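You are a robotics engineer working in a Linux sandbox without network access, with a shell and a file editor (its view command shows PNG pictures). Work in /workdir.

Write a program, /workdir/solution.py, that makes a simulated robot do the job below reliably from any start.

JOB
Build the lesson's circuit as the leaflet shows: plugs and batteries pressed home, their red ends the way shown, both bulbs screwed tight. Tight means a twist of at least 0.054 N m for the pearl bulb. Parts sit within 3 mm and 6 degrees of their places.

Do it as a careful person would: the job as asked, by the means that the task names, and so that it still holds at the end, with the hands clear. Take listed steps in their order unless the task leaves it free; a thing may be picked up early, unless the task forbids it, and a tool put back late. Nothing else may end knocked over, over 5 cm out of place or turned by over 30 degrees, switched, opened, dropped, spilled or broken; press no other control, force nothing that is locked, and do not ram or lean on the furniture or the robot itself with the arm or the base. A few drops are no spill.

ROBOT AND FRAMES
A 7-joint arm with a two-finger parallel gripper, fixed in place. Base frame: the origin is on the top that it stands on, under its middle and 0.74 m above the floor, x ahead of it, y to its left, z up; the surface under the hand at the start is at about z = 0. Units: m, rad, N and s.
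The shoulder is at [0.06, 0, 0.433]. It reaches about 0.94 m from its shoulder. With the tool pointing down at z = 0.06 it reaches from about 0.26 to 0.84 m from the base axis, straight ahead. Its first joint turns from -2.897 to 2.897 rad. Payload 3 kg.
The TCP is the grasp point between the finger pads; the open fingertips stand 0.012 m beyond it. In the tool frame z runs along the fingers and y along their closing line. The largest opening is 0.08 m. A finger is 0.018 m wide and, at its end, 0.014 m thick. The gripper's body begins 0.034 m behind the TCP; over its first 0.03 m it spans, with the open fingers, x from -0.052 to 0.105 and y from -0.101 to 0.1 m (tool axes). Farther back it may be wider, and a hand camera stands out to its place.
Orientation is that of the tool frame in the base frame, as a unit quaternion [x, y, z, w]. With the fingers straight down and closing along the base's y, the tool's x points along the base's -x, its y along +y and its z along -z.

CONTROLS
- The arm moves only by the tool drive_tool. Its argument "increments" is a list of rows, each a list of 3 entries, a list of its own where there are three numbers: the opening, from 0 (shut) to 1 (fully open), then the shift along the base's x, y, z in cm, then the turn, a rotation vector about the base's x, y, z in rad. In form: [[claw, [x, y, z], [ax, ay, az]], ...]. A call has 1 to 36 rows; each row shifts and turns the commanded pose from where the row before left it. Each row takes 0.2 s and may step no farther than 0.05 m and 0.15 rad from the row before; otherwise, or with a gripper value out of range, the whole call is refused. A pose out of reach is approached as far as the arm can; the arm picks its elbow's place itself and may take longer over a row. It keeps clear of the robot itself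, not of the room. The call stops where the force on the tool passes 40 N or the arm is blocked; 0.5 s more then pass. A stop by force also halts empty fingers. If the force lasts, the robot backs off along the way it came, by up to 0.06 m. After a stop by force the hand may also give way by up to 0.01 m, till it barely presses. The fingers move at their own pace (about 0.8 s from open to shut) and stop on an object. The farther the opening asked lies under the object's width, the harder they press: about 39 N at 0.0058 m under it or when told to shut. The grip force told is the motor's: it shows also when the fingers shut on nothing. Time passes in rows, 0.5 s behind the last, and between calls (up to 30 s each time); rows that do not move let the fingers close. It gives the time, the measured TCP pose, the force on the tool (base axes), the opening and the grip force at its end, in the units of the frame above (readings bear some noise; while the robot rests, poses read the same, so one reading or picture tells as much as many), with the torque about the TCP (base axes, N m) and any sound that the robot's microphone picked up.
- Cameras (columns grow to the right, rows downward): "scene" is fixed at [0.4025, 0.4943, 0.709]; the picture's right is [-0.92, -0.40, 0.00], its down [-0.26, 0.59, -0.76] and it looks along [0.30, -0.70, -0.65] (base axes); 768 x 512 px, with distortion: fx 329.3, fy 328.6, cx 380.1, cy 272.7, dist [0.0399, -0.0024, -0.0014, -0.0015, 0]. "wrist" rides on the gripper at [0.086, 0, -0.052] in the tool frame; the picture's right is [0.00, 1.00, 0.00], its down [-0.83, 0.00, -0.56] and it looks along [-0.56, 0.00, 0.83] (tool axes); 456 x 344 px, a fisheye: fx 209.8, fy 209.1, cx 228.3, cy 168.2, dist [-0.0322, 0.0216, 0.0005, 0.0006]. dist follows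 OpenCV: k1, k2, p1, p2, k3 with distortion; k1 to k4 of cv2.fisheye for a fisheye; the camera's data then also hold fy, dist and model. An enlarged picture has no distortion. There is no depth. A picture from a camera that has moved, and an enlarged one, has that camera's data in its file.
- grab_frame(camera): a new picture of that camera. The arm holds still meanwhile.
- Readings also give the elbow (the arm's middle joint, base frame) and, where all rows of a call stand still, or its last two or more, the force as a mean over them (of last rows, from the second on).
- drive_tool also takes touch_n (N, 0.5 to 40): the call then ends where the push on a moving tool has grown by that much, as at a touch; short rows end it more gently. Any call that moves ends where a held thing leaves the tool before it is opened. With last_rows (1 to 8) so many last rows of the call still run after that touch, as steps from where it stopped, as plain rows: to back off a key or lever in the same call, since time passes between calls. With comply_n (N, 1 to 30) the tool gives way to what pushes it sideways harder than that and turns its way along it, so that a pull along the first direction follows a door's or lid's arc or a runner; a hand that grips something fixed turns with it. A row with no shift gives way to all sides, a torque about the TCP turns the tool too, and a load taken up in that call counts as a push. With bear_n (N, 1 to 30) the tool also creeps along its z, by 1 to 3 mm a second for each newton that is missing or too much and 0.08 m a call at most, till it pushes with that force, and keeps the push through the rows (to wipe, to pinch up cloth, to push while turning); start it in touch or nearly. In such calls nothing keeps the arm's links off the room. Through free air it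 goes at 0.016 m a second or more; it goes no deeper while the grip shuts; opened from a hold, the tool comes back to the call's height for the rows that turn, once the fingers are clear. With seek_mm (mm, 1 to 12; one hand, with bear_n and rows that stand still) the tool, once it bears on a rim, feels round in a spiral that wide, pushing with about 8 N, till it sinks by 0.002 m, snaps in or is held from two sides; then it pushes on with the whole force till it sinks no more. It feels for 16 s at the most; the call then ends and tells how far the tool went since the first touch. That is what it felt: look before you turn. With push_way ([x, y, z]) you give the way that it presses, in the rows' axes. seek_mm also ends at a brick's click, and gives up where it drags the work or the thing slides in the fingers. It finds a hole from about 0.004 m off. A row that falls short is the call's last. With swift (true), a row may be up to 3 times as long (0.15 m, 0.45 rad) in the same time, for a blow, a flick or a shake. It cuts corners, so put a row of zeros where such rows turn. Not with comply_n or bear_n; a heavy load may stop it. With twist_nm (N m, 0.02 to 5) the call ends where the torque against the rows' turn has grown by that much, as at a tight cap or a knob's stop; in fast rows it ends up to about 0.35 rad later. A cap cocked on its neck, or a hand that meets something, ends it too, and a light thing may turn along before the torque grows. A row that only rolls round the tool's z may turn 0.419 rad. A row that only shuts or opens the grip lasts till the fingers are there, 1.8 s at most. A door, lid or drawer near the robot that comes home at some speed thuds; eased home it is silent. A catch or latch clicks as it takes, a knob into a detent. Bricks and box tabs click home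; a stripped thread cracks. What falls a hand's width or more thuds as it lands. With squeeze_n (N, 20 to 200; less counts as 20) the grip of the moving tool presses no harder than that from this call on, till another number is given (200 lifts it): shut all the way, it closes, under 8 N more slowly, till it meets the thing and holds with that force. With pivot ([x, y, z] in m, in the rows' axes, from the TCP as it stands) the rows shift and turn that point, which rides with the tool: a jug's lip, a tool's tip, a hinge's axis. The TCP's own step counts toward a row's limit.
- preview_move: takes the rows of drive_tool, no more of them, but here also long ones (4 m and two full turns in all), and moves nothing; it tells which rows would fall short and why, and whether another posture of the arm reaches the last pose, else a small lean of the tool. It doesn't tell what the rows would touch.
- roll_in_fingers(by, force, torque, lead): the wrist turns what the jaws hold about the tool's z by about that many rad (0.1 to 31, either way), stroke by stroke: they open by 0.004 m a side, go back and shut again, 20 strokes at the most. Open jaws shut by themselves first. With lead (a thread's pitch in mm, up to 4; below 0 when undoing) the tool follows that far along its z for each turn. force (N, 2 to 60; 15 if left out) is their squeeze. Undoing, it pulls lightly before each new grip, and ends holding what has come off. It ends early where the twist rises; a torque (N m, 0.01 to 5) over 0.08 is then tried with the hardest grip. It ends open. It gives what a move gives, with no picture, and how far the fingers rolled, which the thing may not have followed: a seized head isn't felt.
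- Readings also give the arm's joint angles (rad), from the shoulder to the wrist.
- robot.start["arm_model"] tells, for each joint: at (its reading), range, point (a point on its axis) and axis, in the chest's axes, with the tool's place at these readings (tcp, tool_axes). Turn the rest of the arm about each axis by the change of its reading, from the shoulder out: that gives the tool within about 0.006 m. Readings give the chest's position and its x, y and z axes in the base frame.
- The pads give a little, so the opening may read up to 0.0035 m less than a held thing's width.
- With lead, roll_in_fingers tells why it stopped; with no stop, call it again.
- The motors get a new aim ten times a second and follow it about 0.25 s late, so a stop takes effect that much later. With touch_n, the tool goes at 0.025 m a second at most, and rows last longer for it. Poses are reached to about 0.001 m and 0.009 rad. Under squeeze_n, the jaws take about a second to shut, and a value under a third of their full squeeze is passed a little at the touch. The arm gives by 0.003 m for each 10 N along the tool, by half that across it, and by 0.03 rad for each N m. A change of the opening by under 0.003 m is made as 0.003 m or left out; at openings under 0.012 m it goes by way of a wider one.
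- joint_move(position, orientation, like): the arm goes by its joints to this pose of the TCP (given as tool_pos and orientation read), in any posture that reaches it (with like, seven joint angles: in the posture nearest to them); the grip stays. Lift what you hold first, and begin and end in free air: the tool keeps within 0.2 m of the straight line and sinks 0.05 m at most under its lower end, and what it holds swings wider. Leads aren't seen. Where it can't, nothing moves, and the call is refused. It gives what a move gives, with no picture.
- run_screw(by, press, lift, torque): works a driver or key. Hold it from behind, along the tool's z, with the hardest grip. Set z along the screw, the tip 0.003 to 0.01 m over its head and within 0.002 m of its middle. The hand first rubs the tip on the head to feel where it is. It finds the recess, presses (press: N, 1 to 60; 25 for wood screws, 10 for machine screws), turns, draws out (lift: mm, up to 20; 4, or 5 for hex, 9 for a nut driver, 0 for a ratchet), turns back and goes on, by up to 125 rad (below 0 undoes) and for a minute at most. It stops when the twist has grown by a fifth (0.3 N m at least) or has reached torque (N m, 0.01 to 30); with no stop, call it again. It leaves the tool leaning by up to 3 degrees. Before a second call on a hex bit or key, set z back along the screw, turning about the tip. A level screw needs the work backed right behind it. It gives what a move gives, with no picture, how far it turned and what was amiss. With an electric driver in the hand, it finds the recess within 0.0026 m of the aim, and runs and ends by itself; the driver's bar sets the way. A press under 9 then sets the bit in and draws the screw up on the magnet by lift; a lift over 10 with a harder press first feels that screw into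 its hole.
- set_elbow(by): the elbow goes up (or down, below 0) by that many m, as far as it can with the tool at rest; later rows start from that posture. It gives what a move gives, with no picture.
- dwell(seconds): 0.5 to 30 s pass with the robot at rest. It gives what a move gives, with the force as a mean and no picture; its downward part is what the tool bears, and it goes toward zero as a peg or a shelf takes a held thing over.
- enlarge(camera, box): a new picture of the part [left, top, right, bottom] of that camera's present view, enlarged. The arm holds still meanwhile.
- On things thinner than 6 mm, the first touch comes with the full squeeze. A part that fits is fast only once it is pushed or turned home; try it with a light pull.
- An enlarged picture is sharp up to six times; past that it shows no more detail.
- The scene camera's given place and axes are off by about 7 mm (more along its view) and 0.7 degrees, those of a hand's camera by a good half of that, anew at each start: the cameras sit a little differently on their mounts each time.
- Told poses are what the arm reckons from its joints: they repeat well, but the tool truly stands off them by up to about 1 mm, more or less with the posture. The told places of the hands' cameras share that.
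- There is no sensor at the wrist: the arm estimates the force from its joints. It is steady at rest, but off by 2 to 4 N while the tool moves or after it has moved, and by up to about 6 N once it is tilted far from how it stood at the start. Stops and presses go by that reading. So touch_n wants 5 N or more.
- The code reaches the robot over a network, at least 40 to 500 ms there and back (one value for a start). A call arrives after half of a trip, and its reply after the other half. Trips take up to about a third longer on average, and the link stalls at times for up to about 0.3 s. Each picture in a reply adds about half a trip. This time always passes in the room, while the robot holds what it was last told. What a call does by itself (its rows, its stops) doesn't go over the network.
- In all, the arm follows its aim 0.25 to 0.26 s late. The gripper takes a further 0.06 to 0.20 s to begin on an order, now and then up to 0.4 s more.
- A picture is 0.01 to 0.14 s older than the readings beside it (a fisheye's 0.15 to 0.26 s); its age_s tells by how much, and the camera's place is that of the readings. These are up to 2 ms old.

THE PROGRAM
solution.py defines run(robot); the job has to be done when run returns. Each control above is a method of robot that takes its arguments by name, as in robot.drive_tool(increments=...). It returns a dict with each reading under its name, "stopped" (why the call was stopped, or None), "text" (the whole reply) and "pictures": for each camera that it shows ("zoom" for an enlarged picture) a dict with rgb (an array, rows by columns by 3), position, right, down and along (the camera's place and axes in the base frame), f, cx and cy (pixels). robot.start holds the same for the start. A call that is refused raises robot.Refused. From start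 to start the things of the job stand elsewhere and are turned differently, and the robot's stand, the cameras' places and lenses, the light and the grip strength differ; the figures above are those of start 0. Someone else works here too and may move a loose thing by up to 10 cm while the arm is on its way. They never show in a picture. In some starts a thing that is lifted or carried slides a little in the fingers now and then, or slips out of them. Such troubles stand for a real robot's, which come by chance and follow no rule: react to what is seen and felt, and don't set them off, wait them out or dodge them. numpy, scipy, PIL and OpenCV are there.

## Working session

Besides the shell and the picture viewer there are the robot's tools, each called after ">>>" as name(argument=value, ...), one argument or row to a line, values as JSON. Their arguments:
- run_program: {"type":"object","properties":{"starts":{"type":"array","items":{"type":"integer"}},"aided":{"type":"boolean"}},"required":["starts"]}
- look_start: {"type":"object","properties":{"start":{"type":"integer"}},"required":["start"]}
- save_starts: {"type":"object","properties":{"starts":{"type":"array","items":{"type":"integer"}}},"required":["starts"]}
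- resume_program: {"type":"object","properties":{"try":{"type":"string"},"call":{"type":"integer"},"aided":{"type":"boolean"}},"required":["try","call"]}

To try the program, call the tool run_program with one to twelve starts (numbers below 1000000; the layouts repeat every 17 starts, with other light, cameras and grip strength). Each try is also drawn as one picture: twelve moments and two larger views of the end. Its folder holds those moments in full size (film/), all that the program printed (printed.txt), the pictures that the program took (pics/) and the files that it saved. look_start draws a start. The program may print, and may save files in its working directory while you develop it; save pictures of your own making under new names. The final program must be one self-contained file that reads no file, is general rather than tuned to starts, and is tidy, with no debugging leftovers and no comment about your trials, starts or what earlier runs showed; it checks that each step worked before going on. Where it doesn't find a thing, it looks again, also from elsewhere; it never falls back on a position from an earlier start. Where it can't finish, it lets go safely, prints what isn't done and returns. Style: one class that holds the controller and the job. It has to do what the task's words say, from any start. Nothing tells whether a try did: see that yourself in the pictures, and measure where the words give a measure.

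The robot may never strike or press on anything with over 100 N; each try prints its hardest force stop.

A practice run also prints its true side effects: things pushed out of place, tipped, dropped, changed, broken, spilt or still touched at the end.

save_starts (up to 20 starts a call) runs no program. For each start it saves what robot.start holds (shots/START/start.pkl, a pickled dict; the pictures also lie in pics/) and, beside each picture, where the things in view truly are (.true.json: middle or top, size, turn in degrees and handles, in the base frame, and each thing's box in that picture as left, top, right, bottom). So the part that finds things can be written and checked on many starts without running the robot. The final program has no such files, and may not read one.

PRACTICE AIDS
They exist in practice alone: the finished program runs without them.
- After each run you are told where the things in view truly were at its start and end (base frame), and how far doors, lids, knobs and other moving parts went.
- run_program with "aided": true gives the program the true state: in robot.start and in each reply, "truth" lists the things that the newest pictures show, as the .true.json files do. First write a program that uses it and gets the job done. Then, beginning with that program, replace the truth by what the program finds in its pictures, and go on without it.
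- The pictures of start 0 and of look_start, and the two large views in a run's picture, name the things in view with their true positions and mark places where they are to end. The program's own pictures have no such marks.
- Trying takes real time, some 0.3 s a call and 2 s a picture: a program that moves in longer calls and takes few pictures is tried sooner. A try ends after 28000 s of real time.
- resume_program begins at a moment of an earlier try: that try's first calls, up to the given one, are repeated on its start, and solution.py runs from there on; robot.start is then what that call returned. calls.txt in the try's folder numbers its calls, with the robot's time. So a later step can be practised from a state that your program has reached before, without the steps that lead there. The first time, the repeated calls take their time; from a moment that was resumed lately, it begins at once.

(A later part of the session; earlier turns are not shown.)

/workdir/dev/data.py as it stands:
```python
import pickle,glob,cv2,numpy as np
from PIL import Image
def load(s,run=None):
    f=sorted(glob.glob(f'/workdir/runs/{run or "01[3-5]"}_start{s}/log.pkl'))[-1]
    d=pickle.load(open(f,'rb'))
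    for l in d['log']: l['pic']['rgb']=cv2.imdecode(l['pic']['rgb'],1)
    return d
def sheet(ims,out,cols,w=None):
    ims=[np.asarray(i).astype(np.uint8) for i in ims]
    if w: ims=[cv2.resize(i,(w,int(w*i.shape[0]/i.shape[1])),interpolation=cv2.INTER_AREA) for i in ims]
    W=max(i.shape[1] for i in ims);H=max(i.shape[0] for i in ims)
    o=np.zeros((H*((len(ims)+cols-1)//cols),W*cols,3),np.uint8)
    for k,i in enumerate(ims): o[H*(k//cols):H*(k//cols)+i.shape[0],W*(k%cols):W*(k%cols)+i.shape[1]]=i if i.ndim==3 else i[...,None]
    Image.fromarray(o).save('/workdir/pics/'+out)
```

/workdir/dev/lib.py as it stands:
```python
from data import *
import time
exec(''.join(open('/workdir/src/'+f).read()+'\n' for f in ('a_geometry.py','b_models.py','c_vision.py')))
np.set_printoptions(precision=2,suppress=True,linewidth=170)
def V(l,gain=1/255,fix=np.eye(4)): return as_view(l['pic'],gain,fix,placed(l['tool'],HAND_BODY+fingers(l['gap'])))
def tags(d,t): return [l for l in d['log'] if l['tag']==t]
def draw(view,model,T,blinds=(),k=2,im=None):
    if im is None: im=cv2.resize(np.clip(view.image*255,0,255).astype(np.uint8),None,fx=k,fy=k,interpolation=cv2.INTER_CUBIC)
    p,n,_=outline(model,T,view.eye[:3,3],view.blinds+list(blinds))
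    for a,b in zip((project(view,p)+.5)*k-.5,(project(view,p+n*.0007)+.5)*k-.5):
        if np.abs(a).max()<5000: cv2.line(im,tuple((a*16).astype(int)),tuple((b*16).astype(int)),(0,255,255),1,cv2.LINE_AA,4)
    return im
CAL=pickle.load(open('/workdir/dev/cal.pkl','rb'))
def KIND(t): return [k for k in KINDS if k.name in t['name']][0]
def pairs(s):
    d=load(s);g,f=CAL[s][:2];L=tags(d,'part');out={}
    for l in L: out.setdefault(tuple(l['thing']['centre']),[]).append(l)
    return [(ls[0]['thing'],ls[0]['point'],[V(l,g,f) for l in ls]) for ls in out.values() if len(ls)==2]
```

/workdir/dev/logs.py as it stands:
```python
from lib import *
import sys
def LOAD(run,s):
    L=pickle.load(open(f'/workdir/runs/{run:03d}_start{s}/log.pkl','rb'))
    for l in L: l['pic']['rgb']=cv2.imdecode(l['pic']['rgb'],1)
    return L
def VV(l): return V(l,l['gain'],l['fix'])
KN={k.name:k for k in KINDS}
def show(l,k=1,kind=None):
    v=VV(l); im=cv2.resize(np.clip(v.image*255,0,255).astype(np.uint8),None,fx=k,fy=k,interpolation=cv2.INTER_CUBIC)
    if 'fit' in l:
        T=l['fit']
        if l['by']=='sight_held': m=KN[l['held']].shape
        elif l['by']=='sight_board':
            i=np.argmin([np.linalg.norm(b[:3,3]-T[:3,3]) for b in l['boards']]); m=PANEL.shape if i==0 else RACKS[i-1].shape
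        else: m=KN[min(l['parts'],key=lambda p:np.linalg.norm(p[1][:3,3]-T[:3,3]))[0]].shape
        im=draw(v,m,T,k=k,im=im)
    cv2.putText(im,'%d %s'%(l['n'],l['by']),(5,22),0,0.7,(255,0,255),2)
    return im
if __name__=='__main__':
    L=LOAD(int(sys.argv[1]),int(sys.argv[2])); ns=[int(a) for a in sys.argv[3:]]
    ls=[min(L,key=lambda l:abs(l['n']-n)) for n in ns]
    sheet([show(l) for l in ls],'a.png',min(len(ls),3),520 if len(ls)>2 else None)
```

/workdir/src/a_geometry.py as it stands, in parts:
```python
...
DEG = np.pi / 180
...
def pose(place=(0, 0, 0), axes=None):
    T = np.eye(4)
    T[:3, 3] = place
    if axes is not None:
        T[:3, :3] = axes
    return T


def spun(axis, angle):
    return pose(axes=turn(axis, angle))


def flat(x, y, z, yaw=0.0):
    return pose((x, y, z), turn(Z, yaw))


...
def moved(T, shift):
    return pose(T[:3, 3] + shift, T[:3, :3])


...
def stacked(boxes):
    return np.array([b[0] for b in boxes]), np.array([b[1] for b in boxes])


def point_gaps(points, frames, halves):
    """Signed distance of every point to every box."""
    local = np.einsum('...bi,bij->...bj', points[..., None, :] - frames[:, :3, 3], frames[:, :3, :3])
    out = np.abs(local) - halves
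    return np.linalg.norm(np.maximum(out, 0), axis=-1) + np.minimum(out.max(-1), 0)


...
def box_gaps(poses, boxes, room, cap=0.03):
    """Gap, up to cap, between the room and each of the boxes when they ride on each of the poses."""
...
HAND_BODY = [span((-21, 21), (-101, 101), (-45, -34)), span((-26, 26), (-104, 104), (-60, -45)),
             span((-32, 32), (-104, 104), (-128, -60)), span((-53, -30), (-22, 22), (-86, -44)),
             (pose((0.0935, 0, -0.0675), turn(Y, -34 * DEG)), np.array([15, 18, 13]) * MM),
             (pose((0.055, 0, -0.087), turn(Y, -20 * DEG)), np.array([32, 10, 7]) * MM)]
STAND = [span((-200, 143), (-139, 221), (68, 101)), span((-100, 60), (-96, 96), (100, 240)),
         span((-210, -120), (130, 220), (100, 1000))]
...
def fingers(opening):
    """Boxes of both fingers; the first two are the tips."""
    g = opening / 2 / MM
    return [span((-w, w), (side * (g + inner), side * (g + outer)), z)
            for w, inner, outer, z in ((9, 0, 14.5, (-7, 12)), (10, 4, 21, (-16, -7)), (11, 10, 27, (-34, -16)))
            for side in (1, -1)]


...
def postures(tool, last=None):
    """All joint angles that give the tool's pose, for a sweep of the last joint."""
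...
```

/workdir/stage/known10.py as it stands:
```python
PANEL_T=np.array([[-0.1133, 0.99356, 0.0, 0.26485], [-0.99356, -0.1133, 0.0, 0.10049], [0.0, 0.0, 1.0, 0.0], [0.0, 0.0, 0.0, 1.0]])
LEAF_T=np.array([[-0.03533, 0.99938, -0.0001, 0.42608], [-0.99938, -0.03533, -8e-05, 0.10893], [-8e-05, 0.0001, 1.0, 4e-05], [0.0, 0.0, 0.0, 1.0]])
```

```bash
cd /workdir/dev && cat > t35.py <<'E'
from lib import *
from scipy.optimize import least_squares
rows=[r for r in pickle.load(open('reachrows.pkl','rb')) if 'meet' in r[3]]
HB=HAND_BODY+fingers(.08)
hb=stacked(HB)
Ts=np.array([r[2] for r in rows]); inv=np.linalg.inv(Ts)
plate=np.array([box_gaps([T],HB,stacked(STAND[:1]),.1).min() for T in Ts])
def trunk(p,inv=inv,hb=hb):
    n=len(p)//2
    c=np.c_[np.full(n,.06),np.zeros(n),p[n:],np.ones(n)]
    loc=np.einsum('nij,kj->nki',inv,c)[...,:3]
    return (point_gaps(loc,*hb)-p[:n,None])
p0=np.array([.076,.07,.064,.06,.06,.123,.163,.203,.243,.293])
sel=(plate>.008)&(trunk(p0).min((1,2))<.06)
print(sel.sum())
t=trunk(p0)[sel]
for k in range(12):
    s=t.min(1).argmin(1)==k
    if s.any(): print('box',k,s.sum(),np.percentile(t[s].min((1,2))*1000,[0,10,50,90,100]))
r=least_squares(lambda p:np.r_[(trunk(p)[sel].min((1,2))-.025)*1000,(p-p0)*100],p0,loss='soft_l1',x_scale=.001)
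print(r.x*1000); t=trunk(r.x)[sel]
for k in range(12):
    s=t.min(1).argmin(1)==k
    if s.any(): print('box',k,s.sum(),np.percentile(t[s].min((1,2))*1000,[0,10,50,90,100]))
exec(open('/workdir/stage/known10.py').read())
for name,home in (('socket',PANEL_T@flat(.088,-.087,.036)),('lamp',flat(.173,.006,.032,-np.pi/2))):
  for side in (0,np.pi):
    for tilt in (0,10,20,25,30,35,40,50,60):
        line=''
        for seat in (.0095,.023):
            tool=home@spun(X,-tilt*DEG)@pose(axes=np.column_stack([np.cross(X,-Z),X,-Z]))@spun(Z,side)@pose((0,0,-seat))
            T=np.array([moved(tool,h*Z) for h in (0,.007,.03,.06)])
            h2=stacked(HAND_BODY+fingers(.06))
            q=postures(tool)
            line+=' | old %s new %s plate %.0f nq %d'%((trunk(p0,np.linalg.inv(T),h2).min((1,2))*1000).round(),(trunk(r.x,np.linalg.inv(T),h2).min((1,2))*1000).round(),box_gaps(T,HAND_BODY+fingers(.06),stacked(STAND[:1]),.1).min()*1000,len(q))
        print(name,side>0,tilt,line)
E
python t35.py
```

```text
115
box 0 18 [13.16 14.4  23.26 28.28 31.54]
box 1 5 [12.27 13.81 16.85 23.82 24.06]
box 2 4 [15.29 16.57 21.84 26.3  27.23]
box 3 13 [10.47 11.05 25.34 32.74 34.22]
box 4 47 [ 8.61 13.41 22.12 28.96 32.55]
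box 6 11 [11.44 13.98 22.44 27.73 35.37]
box 7 17 [13.7  16.92 26.5  34.94 35.48]
[ 56.07  72.34  63.7   45.04  56.83 190.64 164.34 185.61 245.   293.68]
box 0 10 [16.24 17.34 23.85 26.22 28.91]
box 1 10 [18.49 21.07 23.57 29.16 36.73]
box 2 8 [12.95 13.06 20.26 22.19 22.45]
box 3 15 [17.88 22.55 26.96 32.05 34.52]
box 4 48 [14.85 19.83 25.04 28.01 33.93]
box 6 9 [18.96 22.81 25.43 30.61 32.99]
box 7 15 [23.98 24.09 29.2  32.58 39.72]
socket False 0  | old [-22. -22. -22. -16.] new [ -9. -13. -19. -19.] plate -11 nq 54 | old [-22. -22. -21. -16.] new [-15. -17. -19. -19.] plate -7 nq 37
socket False 10  | old [ -9. -10. -12.  -6.] new [ 3.  1. -3. -8.] plate -7 nq 68 | old [ -9. -10.  -8.  -4.] new [ 2.  0. -3. -6.] plate 3 nq 66
socket False 20  | old [ 1. -0. -0.  5.] new [18. 16.  8.  2.] plate 0 nq 85 | old [ 4.  3.  7. 11.] new [18. 16.  9.  8.] plate 12 nq 78
socket False 25  | old [ 6.  5.  6. 11.] new [25. 22. 13.  8.] plate 4 nq 81 | old [11. 10. 14. 18.] new [25. 22. 15. 15.] plate 17 nq 74
socket False 30  | old [12. 11. 12. 17.] new [31. 27. 18. 15.] plate 9 nq 73 | old [18. 18. 22. 25.] new [31. 28. 22. 23.] plate 18 nq 64
socket False 35  | old [18. 18. 19. 23.] new [36. 32. 24. 21.] plate 12 nq 67 | old [25. 25. 29. 29.] new [37. 35. 30. 30.] plate 19 nq 61
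socket False 40  | old [25. 24. 25. 23.] new [41. 38. 30. 28.] plate 12 nq 39 | old [32. 33. 36. 30.] new [44. 42. 37. 37.] plate 21 nq 37
socket False 50  | old [37. 37. 34. 24.] new [52. 50. 43. 41.] plate 13 nq 39 | old [47. 47. 40. 33.] new [59. 56. 52. 48.] plate 23 nq 41
socket False 60  | old [50. 47. 35. 25.] new [65. 62. 56. 44.] plate 14 nq 42 | old [57. 53. 43. 35.] new [73. 71. 66. 51.] plate 25 nq 44
socket True 0  | old [-59. -59. -58. -53.] new [-32. -38. -52. -55.] plate -10 nq 37 | old [-59. -59. -53. -51.] new [-42. -47. -55. -54.] plate -7 nq 23
socket True 10  | old [-56. -54. -51. -44.] new [-37. -42. -54. -47.] plate -2 nq 65 | old [-51. -48. -47. -44.] new [-46. -50. -50. -40.] plate 3 nq 52
socket True 20  | old [-40. -39. -36. -32.] new [-38. -40. -39. -31.] plate 8 nq 98 | old [-35. -35. -30. -26.] new [-37. -37. -32. -22.] plate 12 nq 89
socket True 25  | old [-32. -30. -27. -23.] new [-32. -32. -30. -22.] plate 11 nq 96 | old [-25. -24. -20. -16.] new [-27. -26. -23. -12.] plate 17 nq 80
socket True 30  | old [-23. -21. -18. -13.] new [-22. -22. -21. -12.] plate 11 nq 80 | old [-13. -13. -10.  -6.] new [-16. -15. -13.  -2.] plate 18 nq 66
socket True 35  | old [-14. -11. -10.  -4.] new [-12. -12. -12.  -3.] plate 12 nq 73 | old [-3. -2. -0.  4.] new [-5. -5. -3.  8.] plate 19 nq 66
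socket True 40  | old [-4. -2. -0.  5.] new [-2. -2. -3.  7.] plate 12 nq 54 | old [ 7.  7. 10. 14.] new [ 6.  5.  7. 19.] plate 21 nq 51
socket True 50  | old [15. 18. 19. 24.] new [17. 16. 17. 26.] plate 13 nq 52 | old [28. 28. 31. 33.] new [26. 26. 28. 39.] plate 23 nq 56
socket True 60  | old [35. 37. 35. 25.] new [36. 35. 36. 44.] plate 14 nq 58 | old [48. 49. 43. 35.] new [47. 46. 49. 51.] plate 25 nq 60
lamp False 0  | old [-16. -16. -16. -12.] new [ -2.  -5. -12. -12.] plate -16 nq 62 | old [-16. -16. -16. -10.] new [ -8. -10. -12. -12.] plate -2 nq 47
lamp False 10  | old [-2. -3. -6.  1.] new [10.  8.  4. -1.] plate -9 nq 79 | old [-2. -3. -2.  3.] new [9. 8. 4. 0.] plate 4 nq 70
lamp False 20  | old [ 9.  7.  6. 12.] new [26. 24. 16.  9.] plate -1 nq 96 | old [11. 10. 12. 17.] new [26. 24. 16. 14.] plate 12 nq 93
lamp False 25  | old [14. 13. 12. 18.] new [33. 30. 21. 15.] plate 5 nq 84 | old [18. 17. 20. 24.] new [33. 30. 23. 22.] plate 17 nq 72
lamp False 30  | old [20. 19. 19. 24.] new [39. 35. 26. 22.] plate 11 nq 76 | old [25. 25. 27. 32.] new [39. 36. 30. 29.] plate 22 nq 68
lamp False 35  | old [26. 25. 25. 30.] new [44. 40. 32. 28.] plate 17 nq 61 | old [32. 32. 35. 39.] new [45. 43. 37. 36.] plate 28 nq 53
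lamp False 40  | old [32. 31. 32. 35.] new [49. 46. 38. 34.] plate 21 nq 35 | old [40. 39. 42. 41.] new [52. 50. 44. 44.] plate 30 nq 37
lamp False 50  | old [45. 44. 45. 35.] new [61. 58. 51. 48.] plate 22 nq 37 | old [54. 54. 51. 43.] new [67. 64. 59. 58.] plate 33 nq 39
lamp False 60  | old [58. 57. 46. 36.] new [73. 71. 64. 55.] plate 23 nq 40 | old [67. 64. 54. 46.] new [82. 79. 74. 62.] plate 35 nq 41
lamp True 0  | old [-66. -72. -66. -65.] new [-29. -34. -53. -69.] plate -11 nq 55 | old [-75. -71. -63. -58.] new [-40. -46. -65. -63.] plate 2 nq 39
lamp True 10  | old [-59. -56. -54. -45.] new [-35. -41. -56. -48.] plate 5 nq 67 | old [-52. -49. -50. -46.] new [-45. -50. -53. -40.] plate 16 nq 58
lamp True 20  | old [-38. -36. -34. -30.] new [-34. -36. -37. -29.] plate 19 nq 110 | old [-31. -32. -27. -23.] new [-33. -34. -29. -19.] plate 25 nq 98
lamp True 25  | old [-28. -27. -24. -19.] new [-27. -28. -26. -20.] plate 21 nq 100 | old [-20. -20. -16. -12.] new [-23. -22. -19.  -9.] plate 26 nq 84
lamp True 30  | old [-19. -17. -14.  -8.] new [-17. -18. -16. -10.] plate 21 nq 85 | old [-10.  -8.  -6.  -1.] new [-11. -10.  -9.   2.] plate 28 nq 65
lamp True 35  | old [-9. -8. -5.  1.] new [-6. -7. -7.  0.] plate 21 nq 64 | old [1. 3. 4. 9.] new [ 1.  1.  2. 12.] plate 29 nq 63
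lamp True 40  | old [ 0.  2.  5. 11.] new [ 4.  4.  2. 10.] plate 21 nq 46 | old [12. 13. 15. 20.] new [12. 11. 12. 23.] plate 30 nq 46
lamp True 50  | old [20. 22. 25. 30.] new [24. 22. 22. 30.] plate 22 nq 54 | old [33. 34. 36. 41.] new [32. 32. 34. 43.] plate 33 nq 57
lamp True 60  | old [40. 42. 45. 36.] new [43. 42. 42. 49.] plate 23 nq 58 | old [53. 55. 54. 46.] new [54. 53. 55. 62.] plate 35 nq 60
```

```bash
cd /workdir && grep -n -B12 -A12 -m1 "cannot be gripped" runs/017_start6/trace.txt | cut -c1-200; cd dev && python - <<'E'
from logs import *
L=LOAD(17,6)
ls=[l for l in L if l['by']=='view_from' and 1145<l['n']<1170]
print([l['n'] for l in ls]); print(L[-1]['boards'][1][:2,3],L[-1]['boards'][2][:2,3])
sheet([show(l) for l in ls[:6]],'a.png',3,520)
E
```

```text
330-[878 1318s]    confirm agree 0.72 n 93 moved [  0.3  -0.7   0.    0.6  -0.  -21.8]
331-[880 1322s]    lower left -0.2 F [-1.8  0.6 -1.9]
332-[884 1327s]    held agree 0.73 gap 14.9 change [ 0.3  0.   0.1  1.   0.7 -3.1]
333-[884 1327s] PUT entry v40 at [312.  296.1  74.3] arm 0.3
334-[890 1336s]    held agree 0.74 gap 14.9 change [ 0.8 -0.7  0.7  4.5  0.2 -3.5]
335-[891 1336s]    board agree 0.63 n 100 moved [-0.1  0.4  0.1 -0.  -0.2 -0.9]
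336-[893 1339s]    lower left 0.3 F [ 1.   0.1 -1.3]
337-[895 1342s] SCREW
338-[899 1346s]    confirm agree 0.71 n 76 moved [-0.5  0.5  0.5  1.3  1.1  6.7]
339-[902 1350s]    lower left -0.5 F [-0.8  0.9 -1.4]
340-[904 1412s]       roll_in_fingers z 69.8 F [-0.6  0.4 -2.8] gap 25.0 the twist at the wrist rose to the torque asked for  15.341
341-[905 1424s]       roll_in_fingers z 69.6 F [ 0.1  0.9 -2.3] gap 25.2 the twist at the wrist rose to the torque asked for  0.035
342:Trying again: the bulb cannot be gripped.
343-[909 1429s] chart [398.7 -77.6]
344-[918 1442s] inspect [ 328.7 -131.6] [] lead 1.19
345-[927 1458s] inspect [400.7 -73.6] [('bulb', [214.5, -102.0, 7.9], [-0.98, -0.0, 0.19], 3.9)] lead 1.15
346-Trying again: the bulb cannot be gripped.
347-[930 1467s] chart [398.4 -77.7]
348-[937 1476s] inspect [400.4 -71.7] [('bulb', [214.7, -102.4, 7.9], [-0.98, -0.0, 0.19], 3.6)] lead 1.13
349-Trying again: the bulb cannot be gripped.
350-[940 1485s] chart [398.9 -77.5]
351-[949 1498s] inspect [ 346.9 -133.5] [] lead 1.17
352-[959 1516s] inspect [400.9 -73.5] [('bulb', [214.7, -102.3, 7.8], [-0.98, 0.01, 0.19], 3.6)] lead 1.14
353-Trying again: the bulb cannot be gripped.
354-[962 1525s] chart [398.8 -77.5]
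[1146, 1149, 1152, 1156, 1159, 1163, 1167]
[0.32 0.59] [0.31 0.  ]
```

View /workdir/pics/a.png

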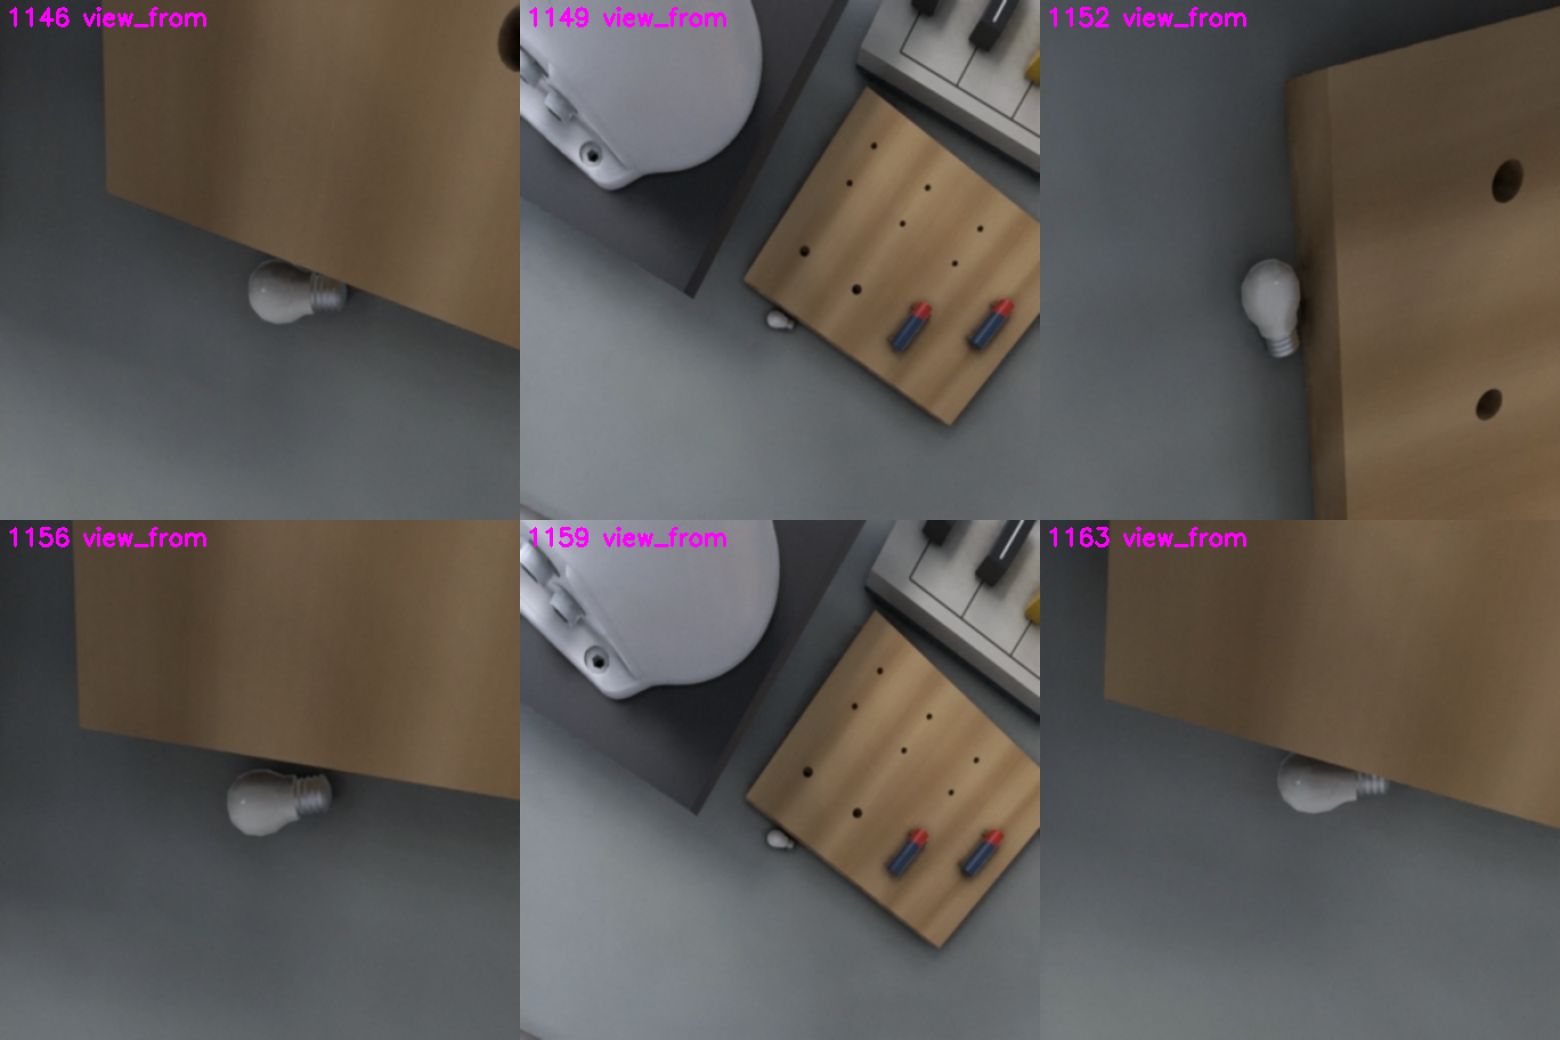

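```bash
cd /workdir && grep -n "pearl\|'bulb'" runs/017_start6/trace.txt | cut -c1-200 | head -12; grep -n "PICK bulb" -A3 runs/017_start6/trace.txt | head -20; cd dev; python - <<'E'
import pickle,numpy as np
np.set_printoptions(precision=3,suppress=True,linewidth=200)
P=pickle.load(open('parts.pkl','rb')); C=pickle.load(open('cal.pkl','rb'))
for r in P:
    if r[1]=='bulb':
        T=r[4]; R=C[r[0]][3][2].pose; loc=np.linalg.inv(R)@T
        print(r[0],T[:3,3],'axis',T[:3,2].round(2),'in rack',(loc[:2,3]*1000).round(),loc[:3,2].round(2))
E
```

```text
1:[4 4s] !! truth pearl bulb [0.22, -0.102, 0.007] tilt 79 yaw -66.0
16:[147 261s] inspect [410.  12.] [('bulb', [303.9, -111.0, 8.2], [-0.98, 0.0, 0.19], 4.4)] lead 1.19
18:[162 289s] inspect [400. -68.] [('bulb', [214.6, -102.3, 8.0], [-0.98, 0.0, 0.19], 3.0)] lead 1.09
327:[871 1305s] !! truth pearl bulb [0.057, 0.494, 0.007] tilt 79 yaw -29.0
328:[874 1308s] inspect [-210.4 -210. ] [('bulb', [56.9, 500.7, 8.2], [-0.98, 0.0, 0.19], 5.4)] lead 0.00
345:[927 1458s] inspect [400.7 -73.6] [('bulb', [214.5, -102.0, 7.9], [-0.98, -0.0, 0.19], 3.9)] lead 1.15
348:[937 1476s] inspect [400.4 -71.7] [('bulb', [214.7, -102.4, 7.9], [-0.98, -0.0, 0.19], 3.6)] lead 1.13
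352:[959 1516s] inspect [400.9 -73.5] [('bulb', [214.7, -102.3, 7.8], [-0.98, 0.01, 0.19], 3.6)] lead 1.14
355:[969 1534s] inspect [400.8 -73.5] [('bulb', [214.7, -102.4, 8.0], [-0.98, 0.0, 0.19], 4.3)] lead 1.16
358:[979 1552s] inspect [400.8 -71.5] [('bulb', [214.8, -102.0, 8.3], [-0.98, 0.05, 0.19], 3.3)] lead 1.21
362:[997 1586s] inspect [400.4 -73.4] [('bulb', [214.5, -102.5, 8.1], [-0.98, -0.0, 0.19], 3.9)] lead 1.13
365:[1007 1604s] inspect [400.9 -71.7] [('bulb', [214.3, -102.7, 8.2], [-0.98, -0.01, 0.19], 2.2)] lead 1.15
321:[853 1236s] PICK bulb w28 v2 at [ 298.3 -112.    14.7] arm 0.9 
322-[857 1262s]    confirm agree 0.61 n 93 moved [-0.3  0.4  0.  -0.1 -0.2 -2.5]
323-[859 1266s]    lower left -0.4 F [-0.5  1.3 -1.3]
324-[863 1270s]    held agree 0.30 gap 26.8 change [  0.1   0.1   1.2   1.  -10.1  -2.7]
--
329:[874 1308s] PICK bulb w17 ^38 at [ 56.9 502.   17.8] arm 0.0 
330-[878 1318s]    confirm agree 0.72 n 93 moved [  0.3  -0.7   0.    0.6  -0.  -21.8]
331-[880 1322s]    lower left -0.2 F [-1.8  0.6 -1.9]
332-[884 1327s]    held agree 0.73 gap 14.9 change [ 0.3  0.   0.1  1.   0.7 -3.1]
0 [ 0.001 -0.302  0.008] axis [-0.76 -0.62  0.19] in rack [ 122. -104.] [ 0.98 -0.1   0.19]
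0 [ 0.063 -0.364  0.008] axis [-0.6   0.78  0.19] in rack [123. -16.] [-0.13 -0.97  0.19]
1 [ 0.382 -0.218  0.008] axis [0.27 0.94 0.19] in rack [122.  68.] [-0.95  0.26  0.19]
1 [ 0.278 -0.233  0.008] axis [-0.97  0.11  0.19] in rack [138. -36.] [-0.1  -0.98  0.19]
2 [ 0.312 -0.154  0.008] axis [ 0.86 -0.47  0.19] in rack [113.  45.] [0.47 0.86 0.19]
2 [ 0.229 -0.156  0.008] axis [-0.98  0.06  0.19] in rack [115. -37.] [-0.05 -0.98  0.19]
4 [ 0.259 -0.324  0.008] axis [-0.51  0.84  0.19] in rack [135. -58.] [-0.84 -0.51  0.19]
4 [ 0.164 -0.33   0.008] axis [0.49 0.85 0.19] in rack [ 140. -153.] [-0.85  0.49  0.19]
5 [-0.01  -0.325  0.032] axis [0. 0. 1.] in rack [ 46. -95.] [-0. -0.  1.]
5 [-0.019 -0.422  0.008] axis [ 0.32 -0.93  0.19] in rack [121. -33.] [0.44 0.88 0.19]
6 [ 0.304 -0.112  0.008] axis [ 0.98 -0.11  0.19] in rack [116.   8.] [0.04 0.98 0.19]
7 [ 0.19  -0.215  0.008] axis [0.87 0.46 0.19] in rack [148. -99.] [-0.63  0.75  0.19]
7 [ 0.344 -0.224  0.008] axis [-0.83  0.53  0.19] in rack [125.  53.] [-0.35 -0.92  0.19]
8 [ 0.162 -0.322  0.008] axis [ 0.62 -0.76  0.19] in rack [122.  24.] [0.11 0.98 0.19]
8 [ 0.209 -0.375  0.008] axis [-0.25  0.95  0.19] in rack [127.  95.] [-0.5  -0.85  0.19]
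9 [ 0.269 -0.164  0.008] axis [-0.97 -0.16  0.19] in rack [123.   1.] [ 0.15 -0.97  0.19]
9 [ 0.386 -0.168  0.008] axis [-0.98  0.07  0.19] in rack [127. 118.] [-0.08 -0.98  0.19]
10 [ 0.142 -0.306  0.008] axis [ 0.52 -0.83  0.19] in rack [ 115. -127.] [0.83 0.52 0.19]
11 [ 0.27  -0.204  0.008] axis [ 0.98 -0.04  0.19] in rack [115. -46.] [0.04 0.98 0.19]
11 [ 0.19  -0.238  0.008] axis [0.1  0.98 0.19] in rack [ 149. -126.] [-0.98  0.09  0.19]
12 [ 0.231 -0.101  0.032] axis [-0.  0.  1.] in rack [ 46. -32.] [-0.  0.  1.]
12 [ 0.312 -0.179  0.008] axis [-0.56 -0.81  0.19] in rack [119.  53.] [ 0.84 -0.51  0.19]
13 [ 0.193 -0.219  0.008] axis [-0.03  0.98  0.19] in rack [ 131. -133.] [-0.98  0.02  0.19]
13 [ 0.363 -0.247  0.008] axis [-0.51  0.84  0.19] in rack [167.  35.] [-0.86 -0.47  0.19]
14 [ 0.016 -0.306  0.008] axis [0.24 0.95 0.19] in rack [114. -91.] [-0.84 -0.51  0.19]
14 [ 0.016 -0.305  0.008] axis [0.24 0.95 0.19] in rack [114. -91.] [-0.84 -0.5   0.19]
15 [ 0.083 -0.37   0.008] axis [ 0.16 -0.97  0.19] in rack [113.   3.] [0.57 0.8  0.19]
16 [ 0.286 -0.037  0.032] axis [-0.  0.  1.] in rack [ 46. -32.] [-0.  0.  1.]
16 [ 0.224 -0.144  0.008] axis [ 0.7  -0.69  0.19] in rack [154. -95.] [0.69 0.69 0.19]
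```

```bash
cd /workdir && for s in 8 3; do grep -n -B14 -A10 -m1 "cannot be gripped" runs/017_start$s/trace.txt | cut -c1-180; echo; done
```

```text
307-[913 1652s]    lower left -0.2 F [-1.2 -0.2  1.9]
308-[915 1725s]       roll_in_fingers z 71.4 F [ 0.2  0.  -0.1] gap 25.0 the twist at the wrist rose to the torque asked for  15.01
309-[916 1737s]       roll_in_fingers z 71.2 F [-0.9  0.  -0.9] gap 25.0 the twist at the wrist rose to the torque asked for  0.035
310-[917 1738s] PICK battery w14 ^1 at [ 221.5 -273.7   37.6] arm 0.7 
311-[921 1744s]    confirm agree 0.59 n 70 moved [-0.1 -0.3 -0.   0.2  0.   1.5]
312-[923 1747s]    lower left 0.2 F [-1.2 -0.5  0.5]
313-[927 1752s]    held agree 0.78 gap 12.8 change [ 1.7  0.2 -0.6  0.4 30.9  4.4]
314-[927 1752s] PUT home v4 at [518.7 -33.1  45.2] arm 0.4
315-[931 1757s]    held agree 0.79 gap 12.8 change [ 0.1  0.2 -0.1  0.3 -4.4 -2.7]
316-[932 1757s]    board agree 0.81 n 125 moved [-0.1 -0.4 -0.1  0.2 -0.1  0.7]
317-[934 1760s]       drive_tool z 52.0 F [-0.4 -1.9 -0.6] gap 12.8 stopped in row 4: the force on the tool changed by as much a  
318-[934 1760s]    lower left 3.0 F [-0.4 -1.9 -0.6]
319-[935 1762s]       drive_tool z 46.0 F [-3.7 -2.   8.1] gap 12.8 None snap 
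320-[936 1763s]    push True above home 1.0
321:Trying again: the battery cannot be gripped.
322-[941 1770s]    refind False agree 0.92
323-[944 1773s] chart [301.2 112.9]
324-[950 1781s] inspect [ 99.2 130.9] [] lead 1.21
325-[958 1796s] inspect [305.2 114.9] [('battery', [298.5, -285.7, 29.2], [-0.0, -0.29, 0.96], 2.6)] lead 1.21
326-Trying again: the battery cannot be gripped.
327-[961 1805s]    refind False agree 0.91
328-[964 1808s] chart [301.2 112.9]
329-[971 1817s] inspect [ 53.2 132.9] [] lead 1.22
330-[979 1831s] inspect [303.2 114.9] [('battery', [298.5, -285.5, 29.2], [-0.0, -0.24, 0.97], 2.5)] lead 1.21
331-Trying again: the battery cannot be gripped.

345-[1183 1918s]    lower left 2.4 F [-1.5 -0.4 -0.2]
346-[1185 1921s]       drive_tool z 45.5 F [-4.9 -0.2 11.1] gap 53.3 None snap 
347-[1186 1921s]    push True above home -0.2
348-[1188 1925s] PICK buzzer w54 ^5 at [285.8 -44.9  41.2] arm 1.2 
349-[1193 1932s]    confirm agree 0.79 n 177 moved [-0.1 -0.4 -0.  -0.4 -0.7 -0.4]
350-[1195 1936s]    lower left 0.9 F [-0.7  1.5  1. ]
351-[1199 1941s]    held agree 0.78 gap 53.3 change [-0.5  0.9 -0.4  3.5 -3.9  0.8]
352-[1199 1941s] PUT home ^5 at [216.8 209.3  45.5] arm 0.9
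353-[1203 1947s]    held agree 0.79 gap 53.3 change [ 0.2 -0.4  0.1 -2.5 10.2 -2.3]
354-[1204 1947s]    board agree 0.75 n 72 moved [-0.1 -0.2 -0.2  0.1 -0.1 -1.6]
355-[1206 1950s]       drive_tool z 54.8 F [-1.5 -1.3  2.1] gap 53.3 stopped in row 4: the force on the tool changed by as much a  
356-[1206 1950s]    lower left 2.4 F [-1.5 -1.3  2.1]
357-[1208 1953s]       drive_tool z 45.3 F [-1.3 -0.2 11.8] gap 53.3 None snap 
358-[1209 1954s]    push True above home -0.1
359:Trying again: the link cannot be gripped.
360-[1214 1963s] chart [-272.  -146.7]
361-[1221 1974s] inspect [-498.   -58.7] [] lead 1.47
362-[1227 1985s] inspect [-502.   -76.7] [] lead 1.36
363-[1233 1995s] inspect [-514.  -136.7] [] lead 1.27
364-[1239 2005s] inspect [-510.   -44.7] [] lead 1.21
365-[1245 2016s] inspect [-480.   -56.7] [] lead 1.10
366-[1252 2030s] inspect [-518.  -154.7] [] lead 1.03
367-[1259 2043s] inspect [-516.   -64.7] [] lead 1.02
368-[1266 2056s] inspect [-516.  -118.7] [] lead 0.98
369-[1273 2068s] inspect [-492.   -40.7] [] lead 0.96
```

```bash
cd /workdir && sed -n 331,362p runs/017_start8/trace.txt | cut -c1-180; sed -n 369,392p runs/017_start3/trace.txt | cut -c1-180; cd dev;  python - <<'E'
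from logs import *
L=LOAD(17,8)
ls=[l for l in L if l['by']=='view_from' and 942<l['n']<960 and l['n'] not in (947,950)]
L=LOAD(17,3)
ls+=[l for l in L if l['by']=='view_from' and 1210<l['n']<1216]
print([l['n'] for l in ls])
print([ (n,(T[:3,3]*1000).round()) for n,T in [l for l in L if l['n']==1204][0]['parts'] if n=='link'])
sheet([show(l) for l in ls[:6]],'a.png',3,520)
E
```

```text
Trying again: the battery cannot be gripped.
[982 1840s]    refind False agree 0.89
[985 1843s] chart [301.1 112.7]
[992 1853s] inspect [305.1 114.7] [('battery', [299.4, -284.6, 28.9], [-0.0, 0.77, 0.64], 2.8)] lead 1.21
Trying again: the battery cannot be gripped.
[996 1862s]    refind False agree 0.90
[999 1864s] chart [299.8 112.7]
[1006 1874s] inspect [303.8 114.7] [('battery', [298.5, -285.8, 29.2], [-0.0, -0.69, 0.73], 2.4)] lead 1.21
[1014 1890s] inspect [ 71.8 130.7] [] lead 1.19
[1021 1902s] inspect [125.8 130.7] [] lead 1.17
[1028 1914s] inspect [143.8 128.7] [] lead 1.00
[1036 1928s] inspect [269.8 156.7] [] lead 0.92
[1042 1938s] inspect [243.8 158.7] [] lead 0.92
[1048 1947s] inspect [225.8 156.7] [] lead 0.82
[1054 1958s] inspect [287.8 158.7] [] lead 0.81
[1060 1970s] inspect [53.8 88.7] [] lead 0.67
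[1067 1984s] inspect [ 39.8 120.7] [] lead 0.57
[1075 2000s] inspect [363.8 154.7] [] lead 0.56
[1082 2014s] inspect [ 87.8 -11.3] [] lead 0.52
[1089 2028s] inspect [ 53.8 132.7] [] lead 0.48
[1095 2038s] inspect [107.8 130.7] [] lead 0.46
[1101 2048s] inspect [ 89.8 132.7] [] lead 0.45
[1101 2048s] PICK battery w14 v8 at [ 297.6 -284.9   37.6] arm 0.5 
[1105 2057s]    confirm agree 0.60 n 69 moved [ 0.3  0.4 -0.   0.7 -0.7  1. ]
[1107 2060s]    lower left 1.0 F [0.2 0.5 2. ]
[1111 2064s]    held agree 0.80 gap 12.8 change [-1.6 -0.1  0.2 -0.1 20.8 -3.3]
[1111 2064s] PUT home v4 at [470.4 -81.2  46.6] arm 0.1
[1116 2071s]    held agree 0.67 gap 12.8 change [ -1.4  -0.1   1.2  -0.1 -21.1   1. ]
[1117 2071s]    board agree 0.76 n 120 moved [ 0.1 -0.3 -0.3 -0.4  0.4 -0. ]
[1119 2074s]       drive_tool z 57.4 F [-0.2 -1.6  0.7] gap 12.8 stopped in row 3: the force on the tool changed by as much a  
[1119 2074s]    lower left 5.8 F [-0.2 -1.6  0.7]
[1123 2077s]    held agree 0.67 gap 12.8 change [-0.3  0.  -0.1 -0.1  9.8  5.5]
[1273 2068s] inspect [-492.   -40.7] [] lead 0.96
[1280 2081s] inspect [-484.   -74.7] [] lead 0.90
[1286 2092s] inspect [-516.   -88.7] [] lead 0.87
[1292 2104s] inspect [-256.  -146.7] [] lead 0.77
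[1298 2115s] inspect [-532.  -142.7] [] lead 0.59
[1302 2125s] chart [-360. -220.]
[1308 2133s] inspect [-274. -146.] [('link', [175.5, 483.7, 9.9], [0.0, -0.0, 1.0], 1.8)] lead 1.37
[1315 2147s] inspect [-342. -452.] [] lead 1.33
[1321 2158s] inspect [-312. -444.] [] lead 1.13
[1327 2170s] inspect [-246. -480.] [] lead 1.12
[1334 2184s] inspect [-222. -434.] [] lead 1.10
[1340 2196s] inspect [-336. -470.] [] lead 1.08
[1346 2208s] inspect [-244. -498.] [] lead 1.04
[1353 2219s] inspect [-246. -462.] [] lead 1.02
[1360 2231s] inspect [-286. -438.] [] lead 0.95
[1367 2243s] inspect [-316. -462.] [] lead 0.89
[1374 2255s] inspect [-278. -458.] [] lead 0.88
[1383 2273s] inspect [-388. -456.] [] lead 0.82
[1390 2286s] inspect [-276. -476.] [] lead 0.80
[1397 2301s] inspect [-330. -488.] [] lead 0.77
[1403 2312s] inspect [-330. -438.] [] lead 0.77
[1409 2323s] inspect [-246. -438.] [] lead 0.77
[1415 2335s] inspect [-408. -482.] [] lead 0.77
[1421 2346s] inspect [-354. -438.] [] lead 0.69
[944, 954, 958, 1214]
[('link', array([186., 485.,  19.])), ('link', array([341., 284.,  36.])), ('link', array([265., 115.,  36.]))]
```

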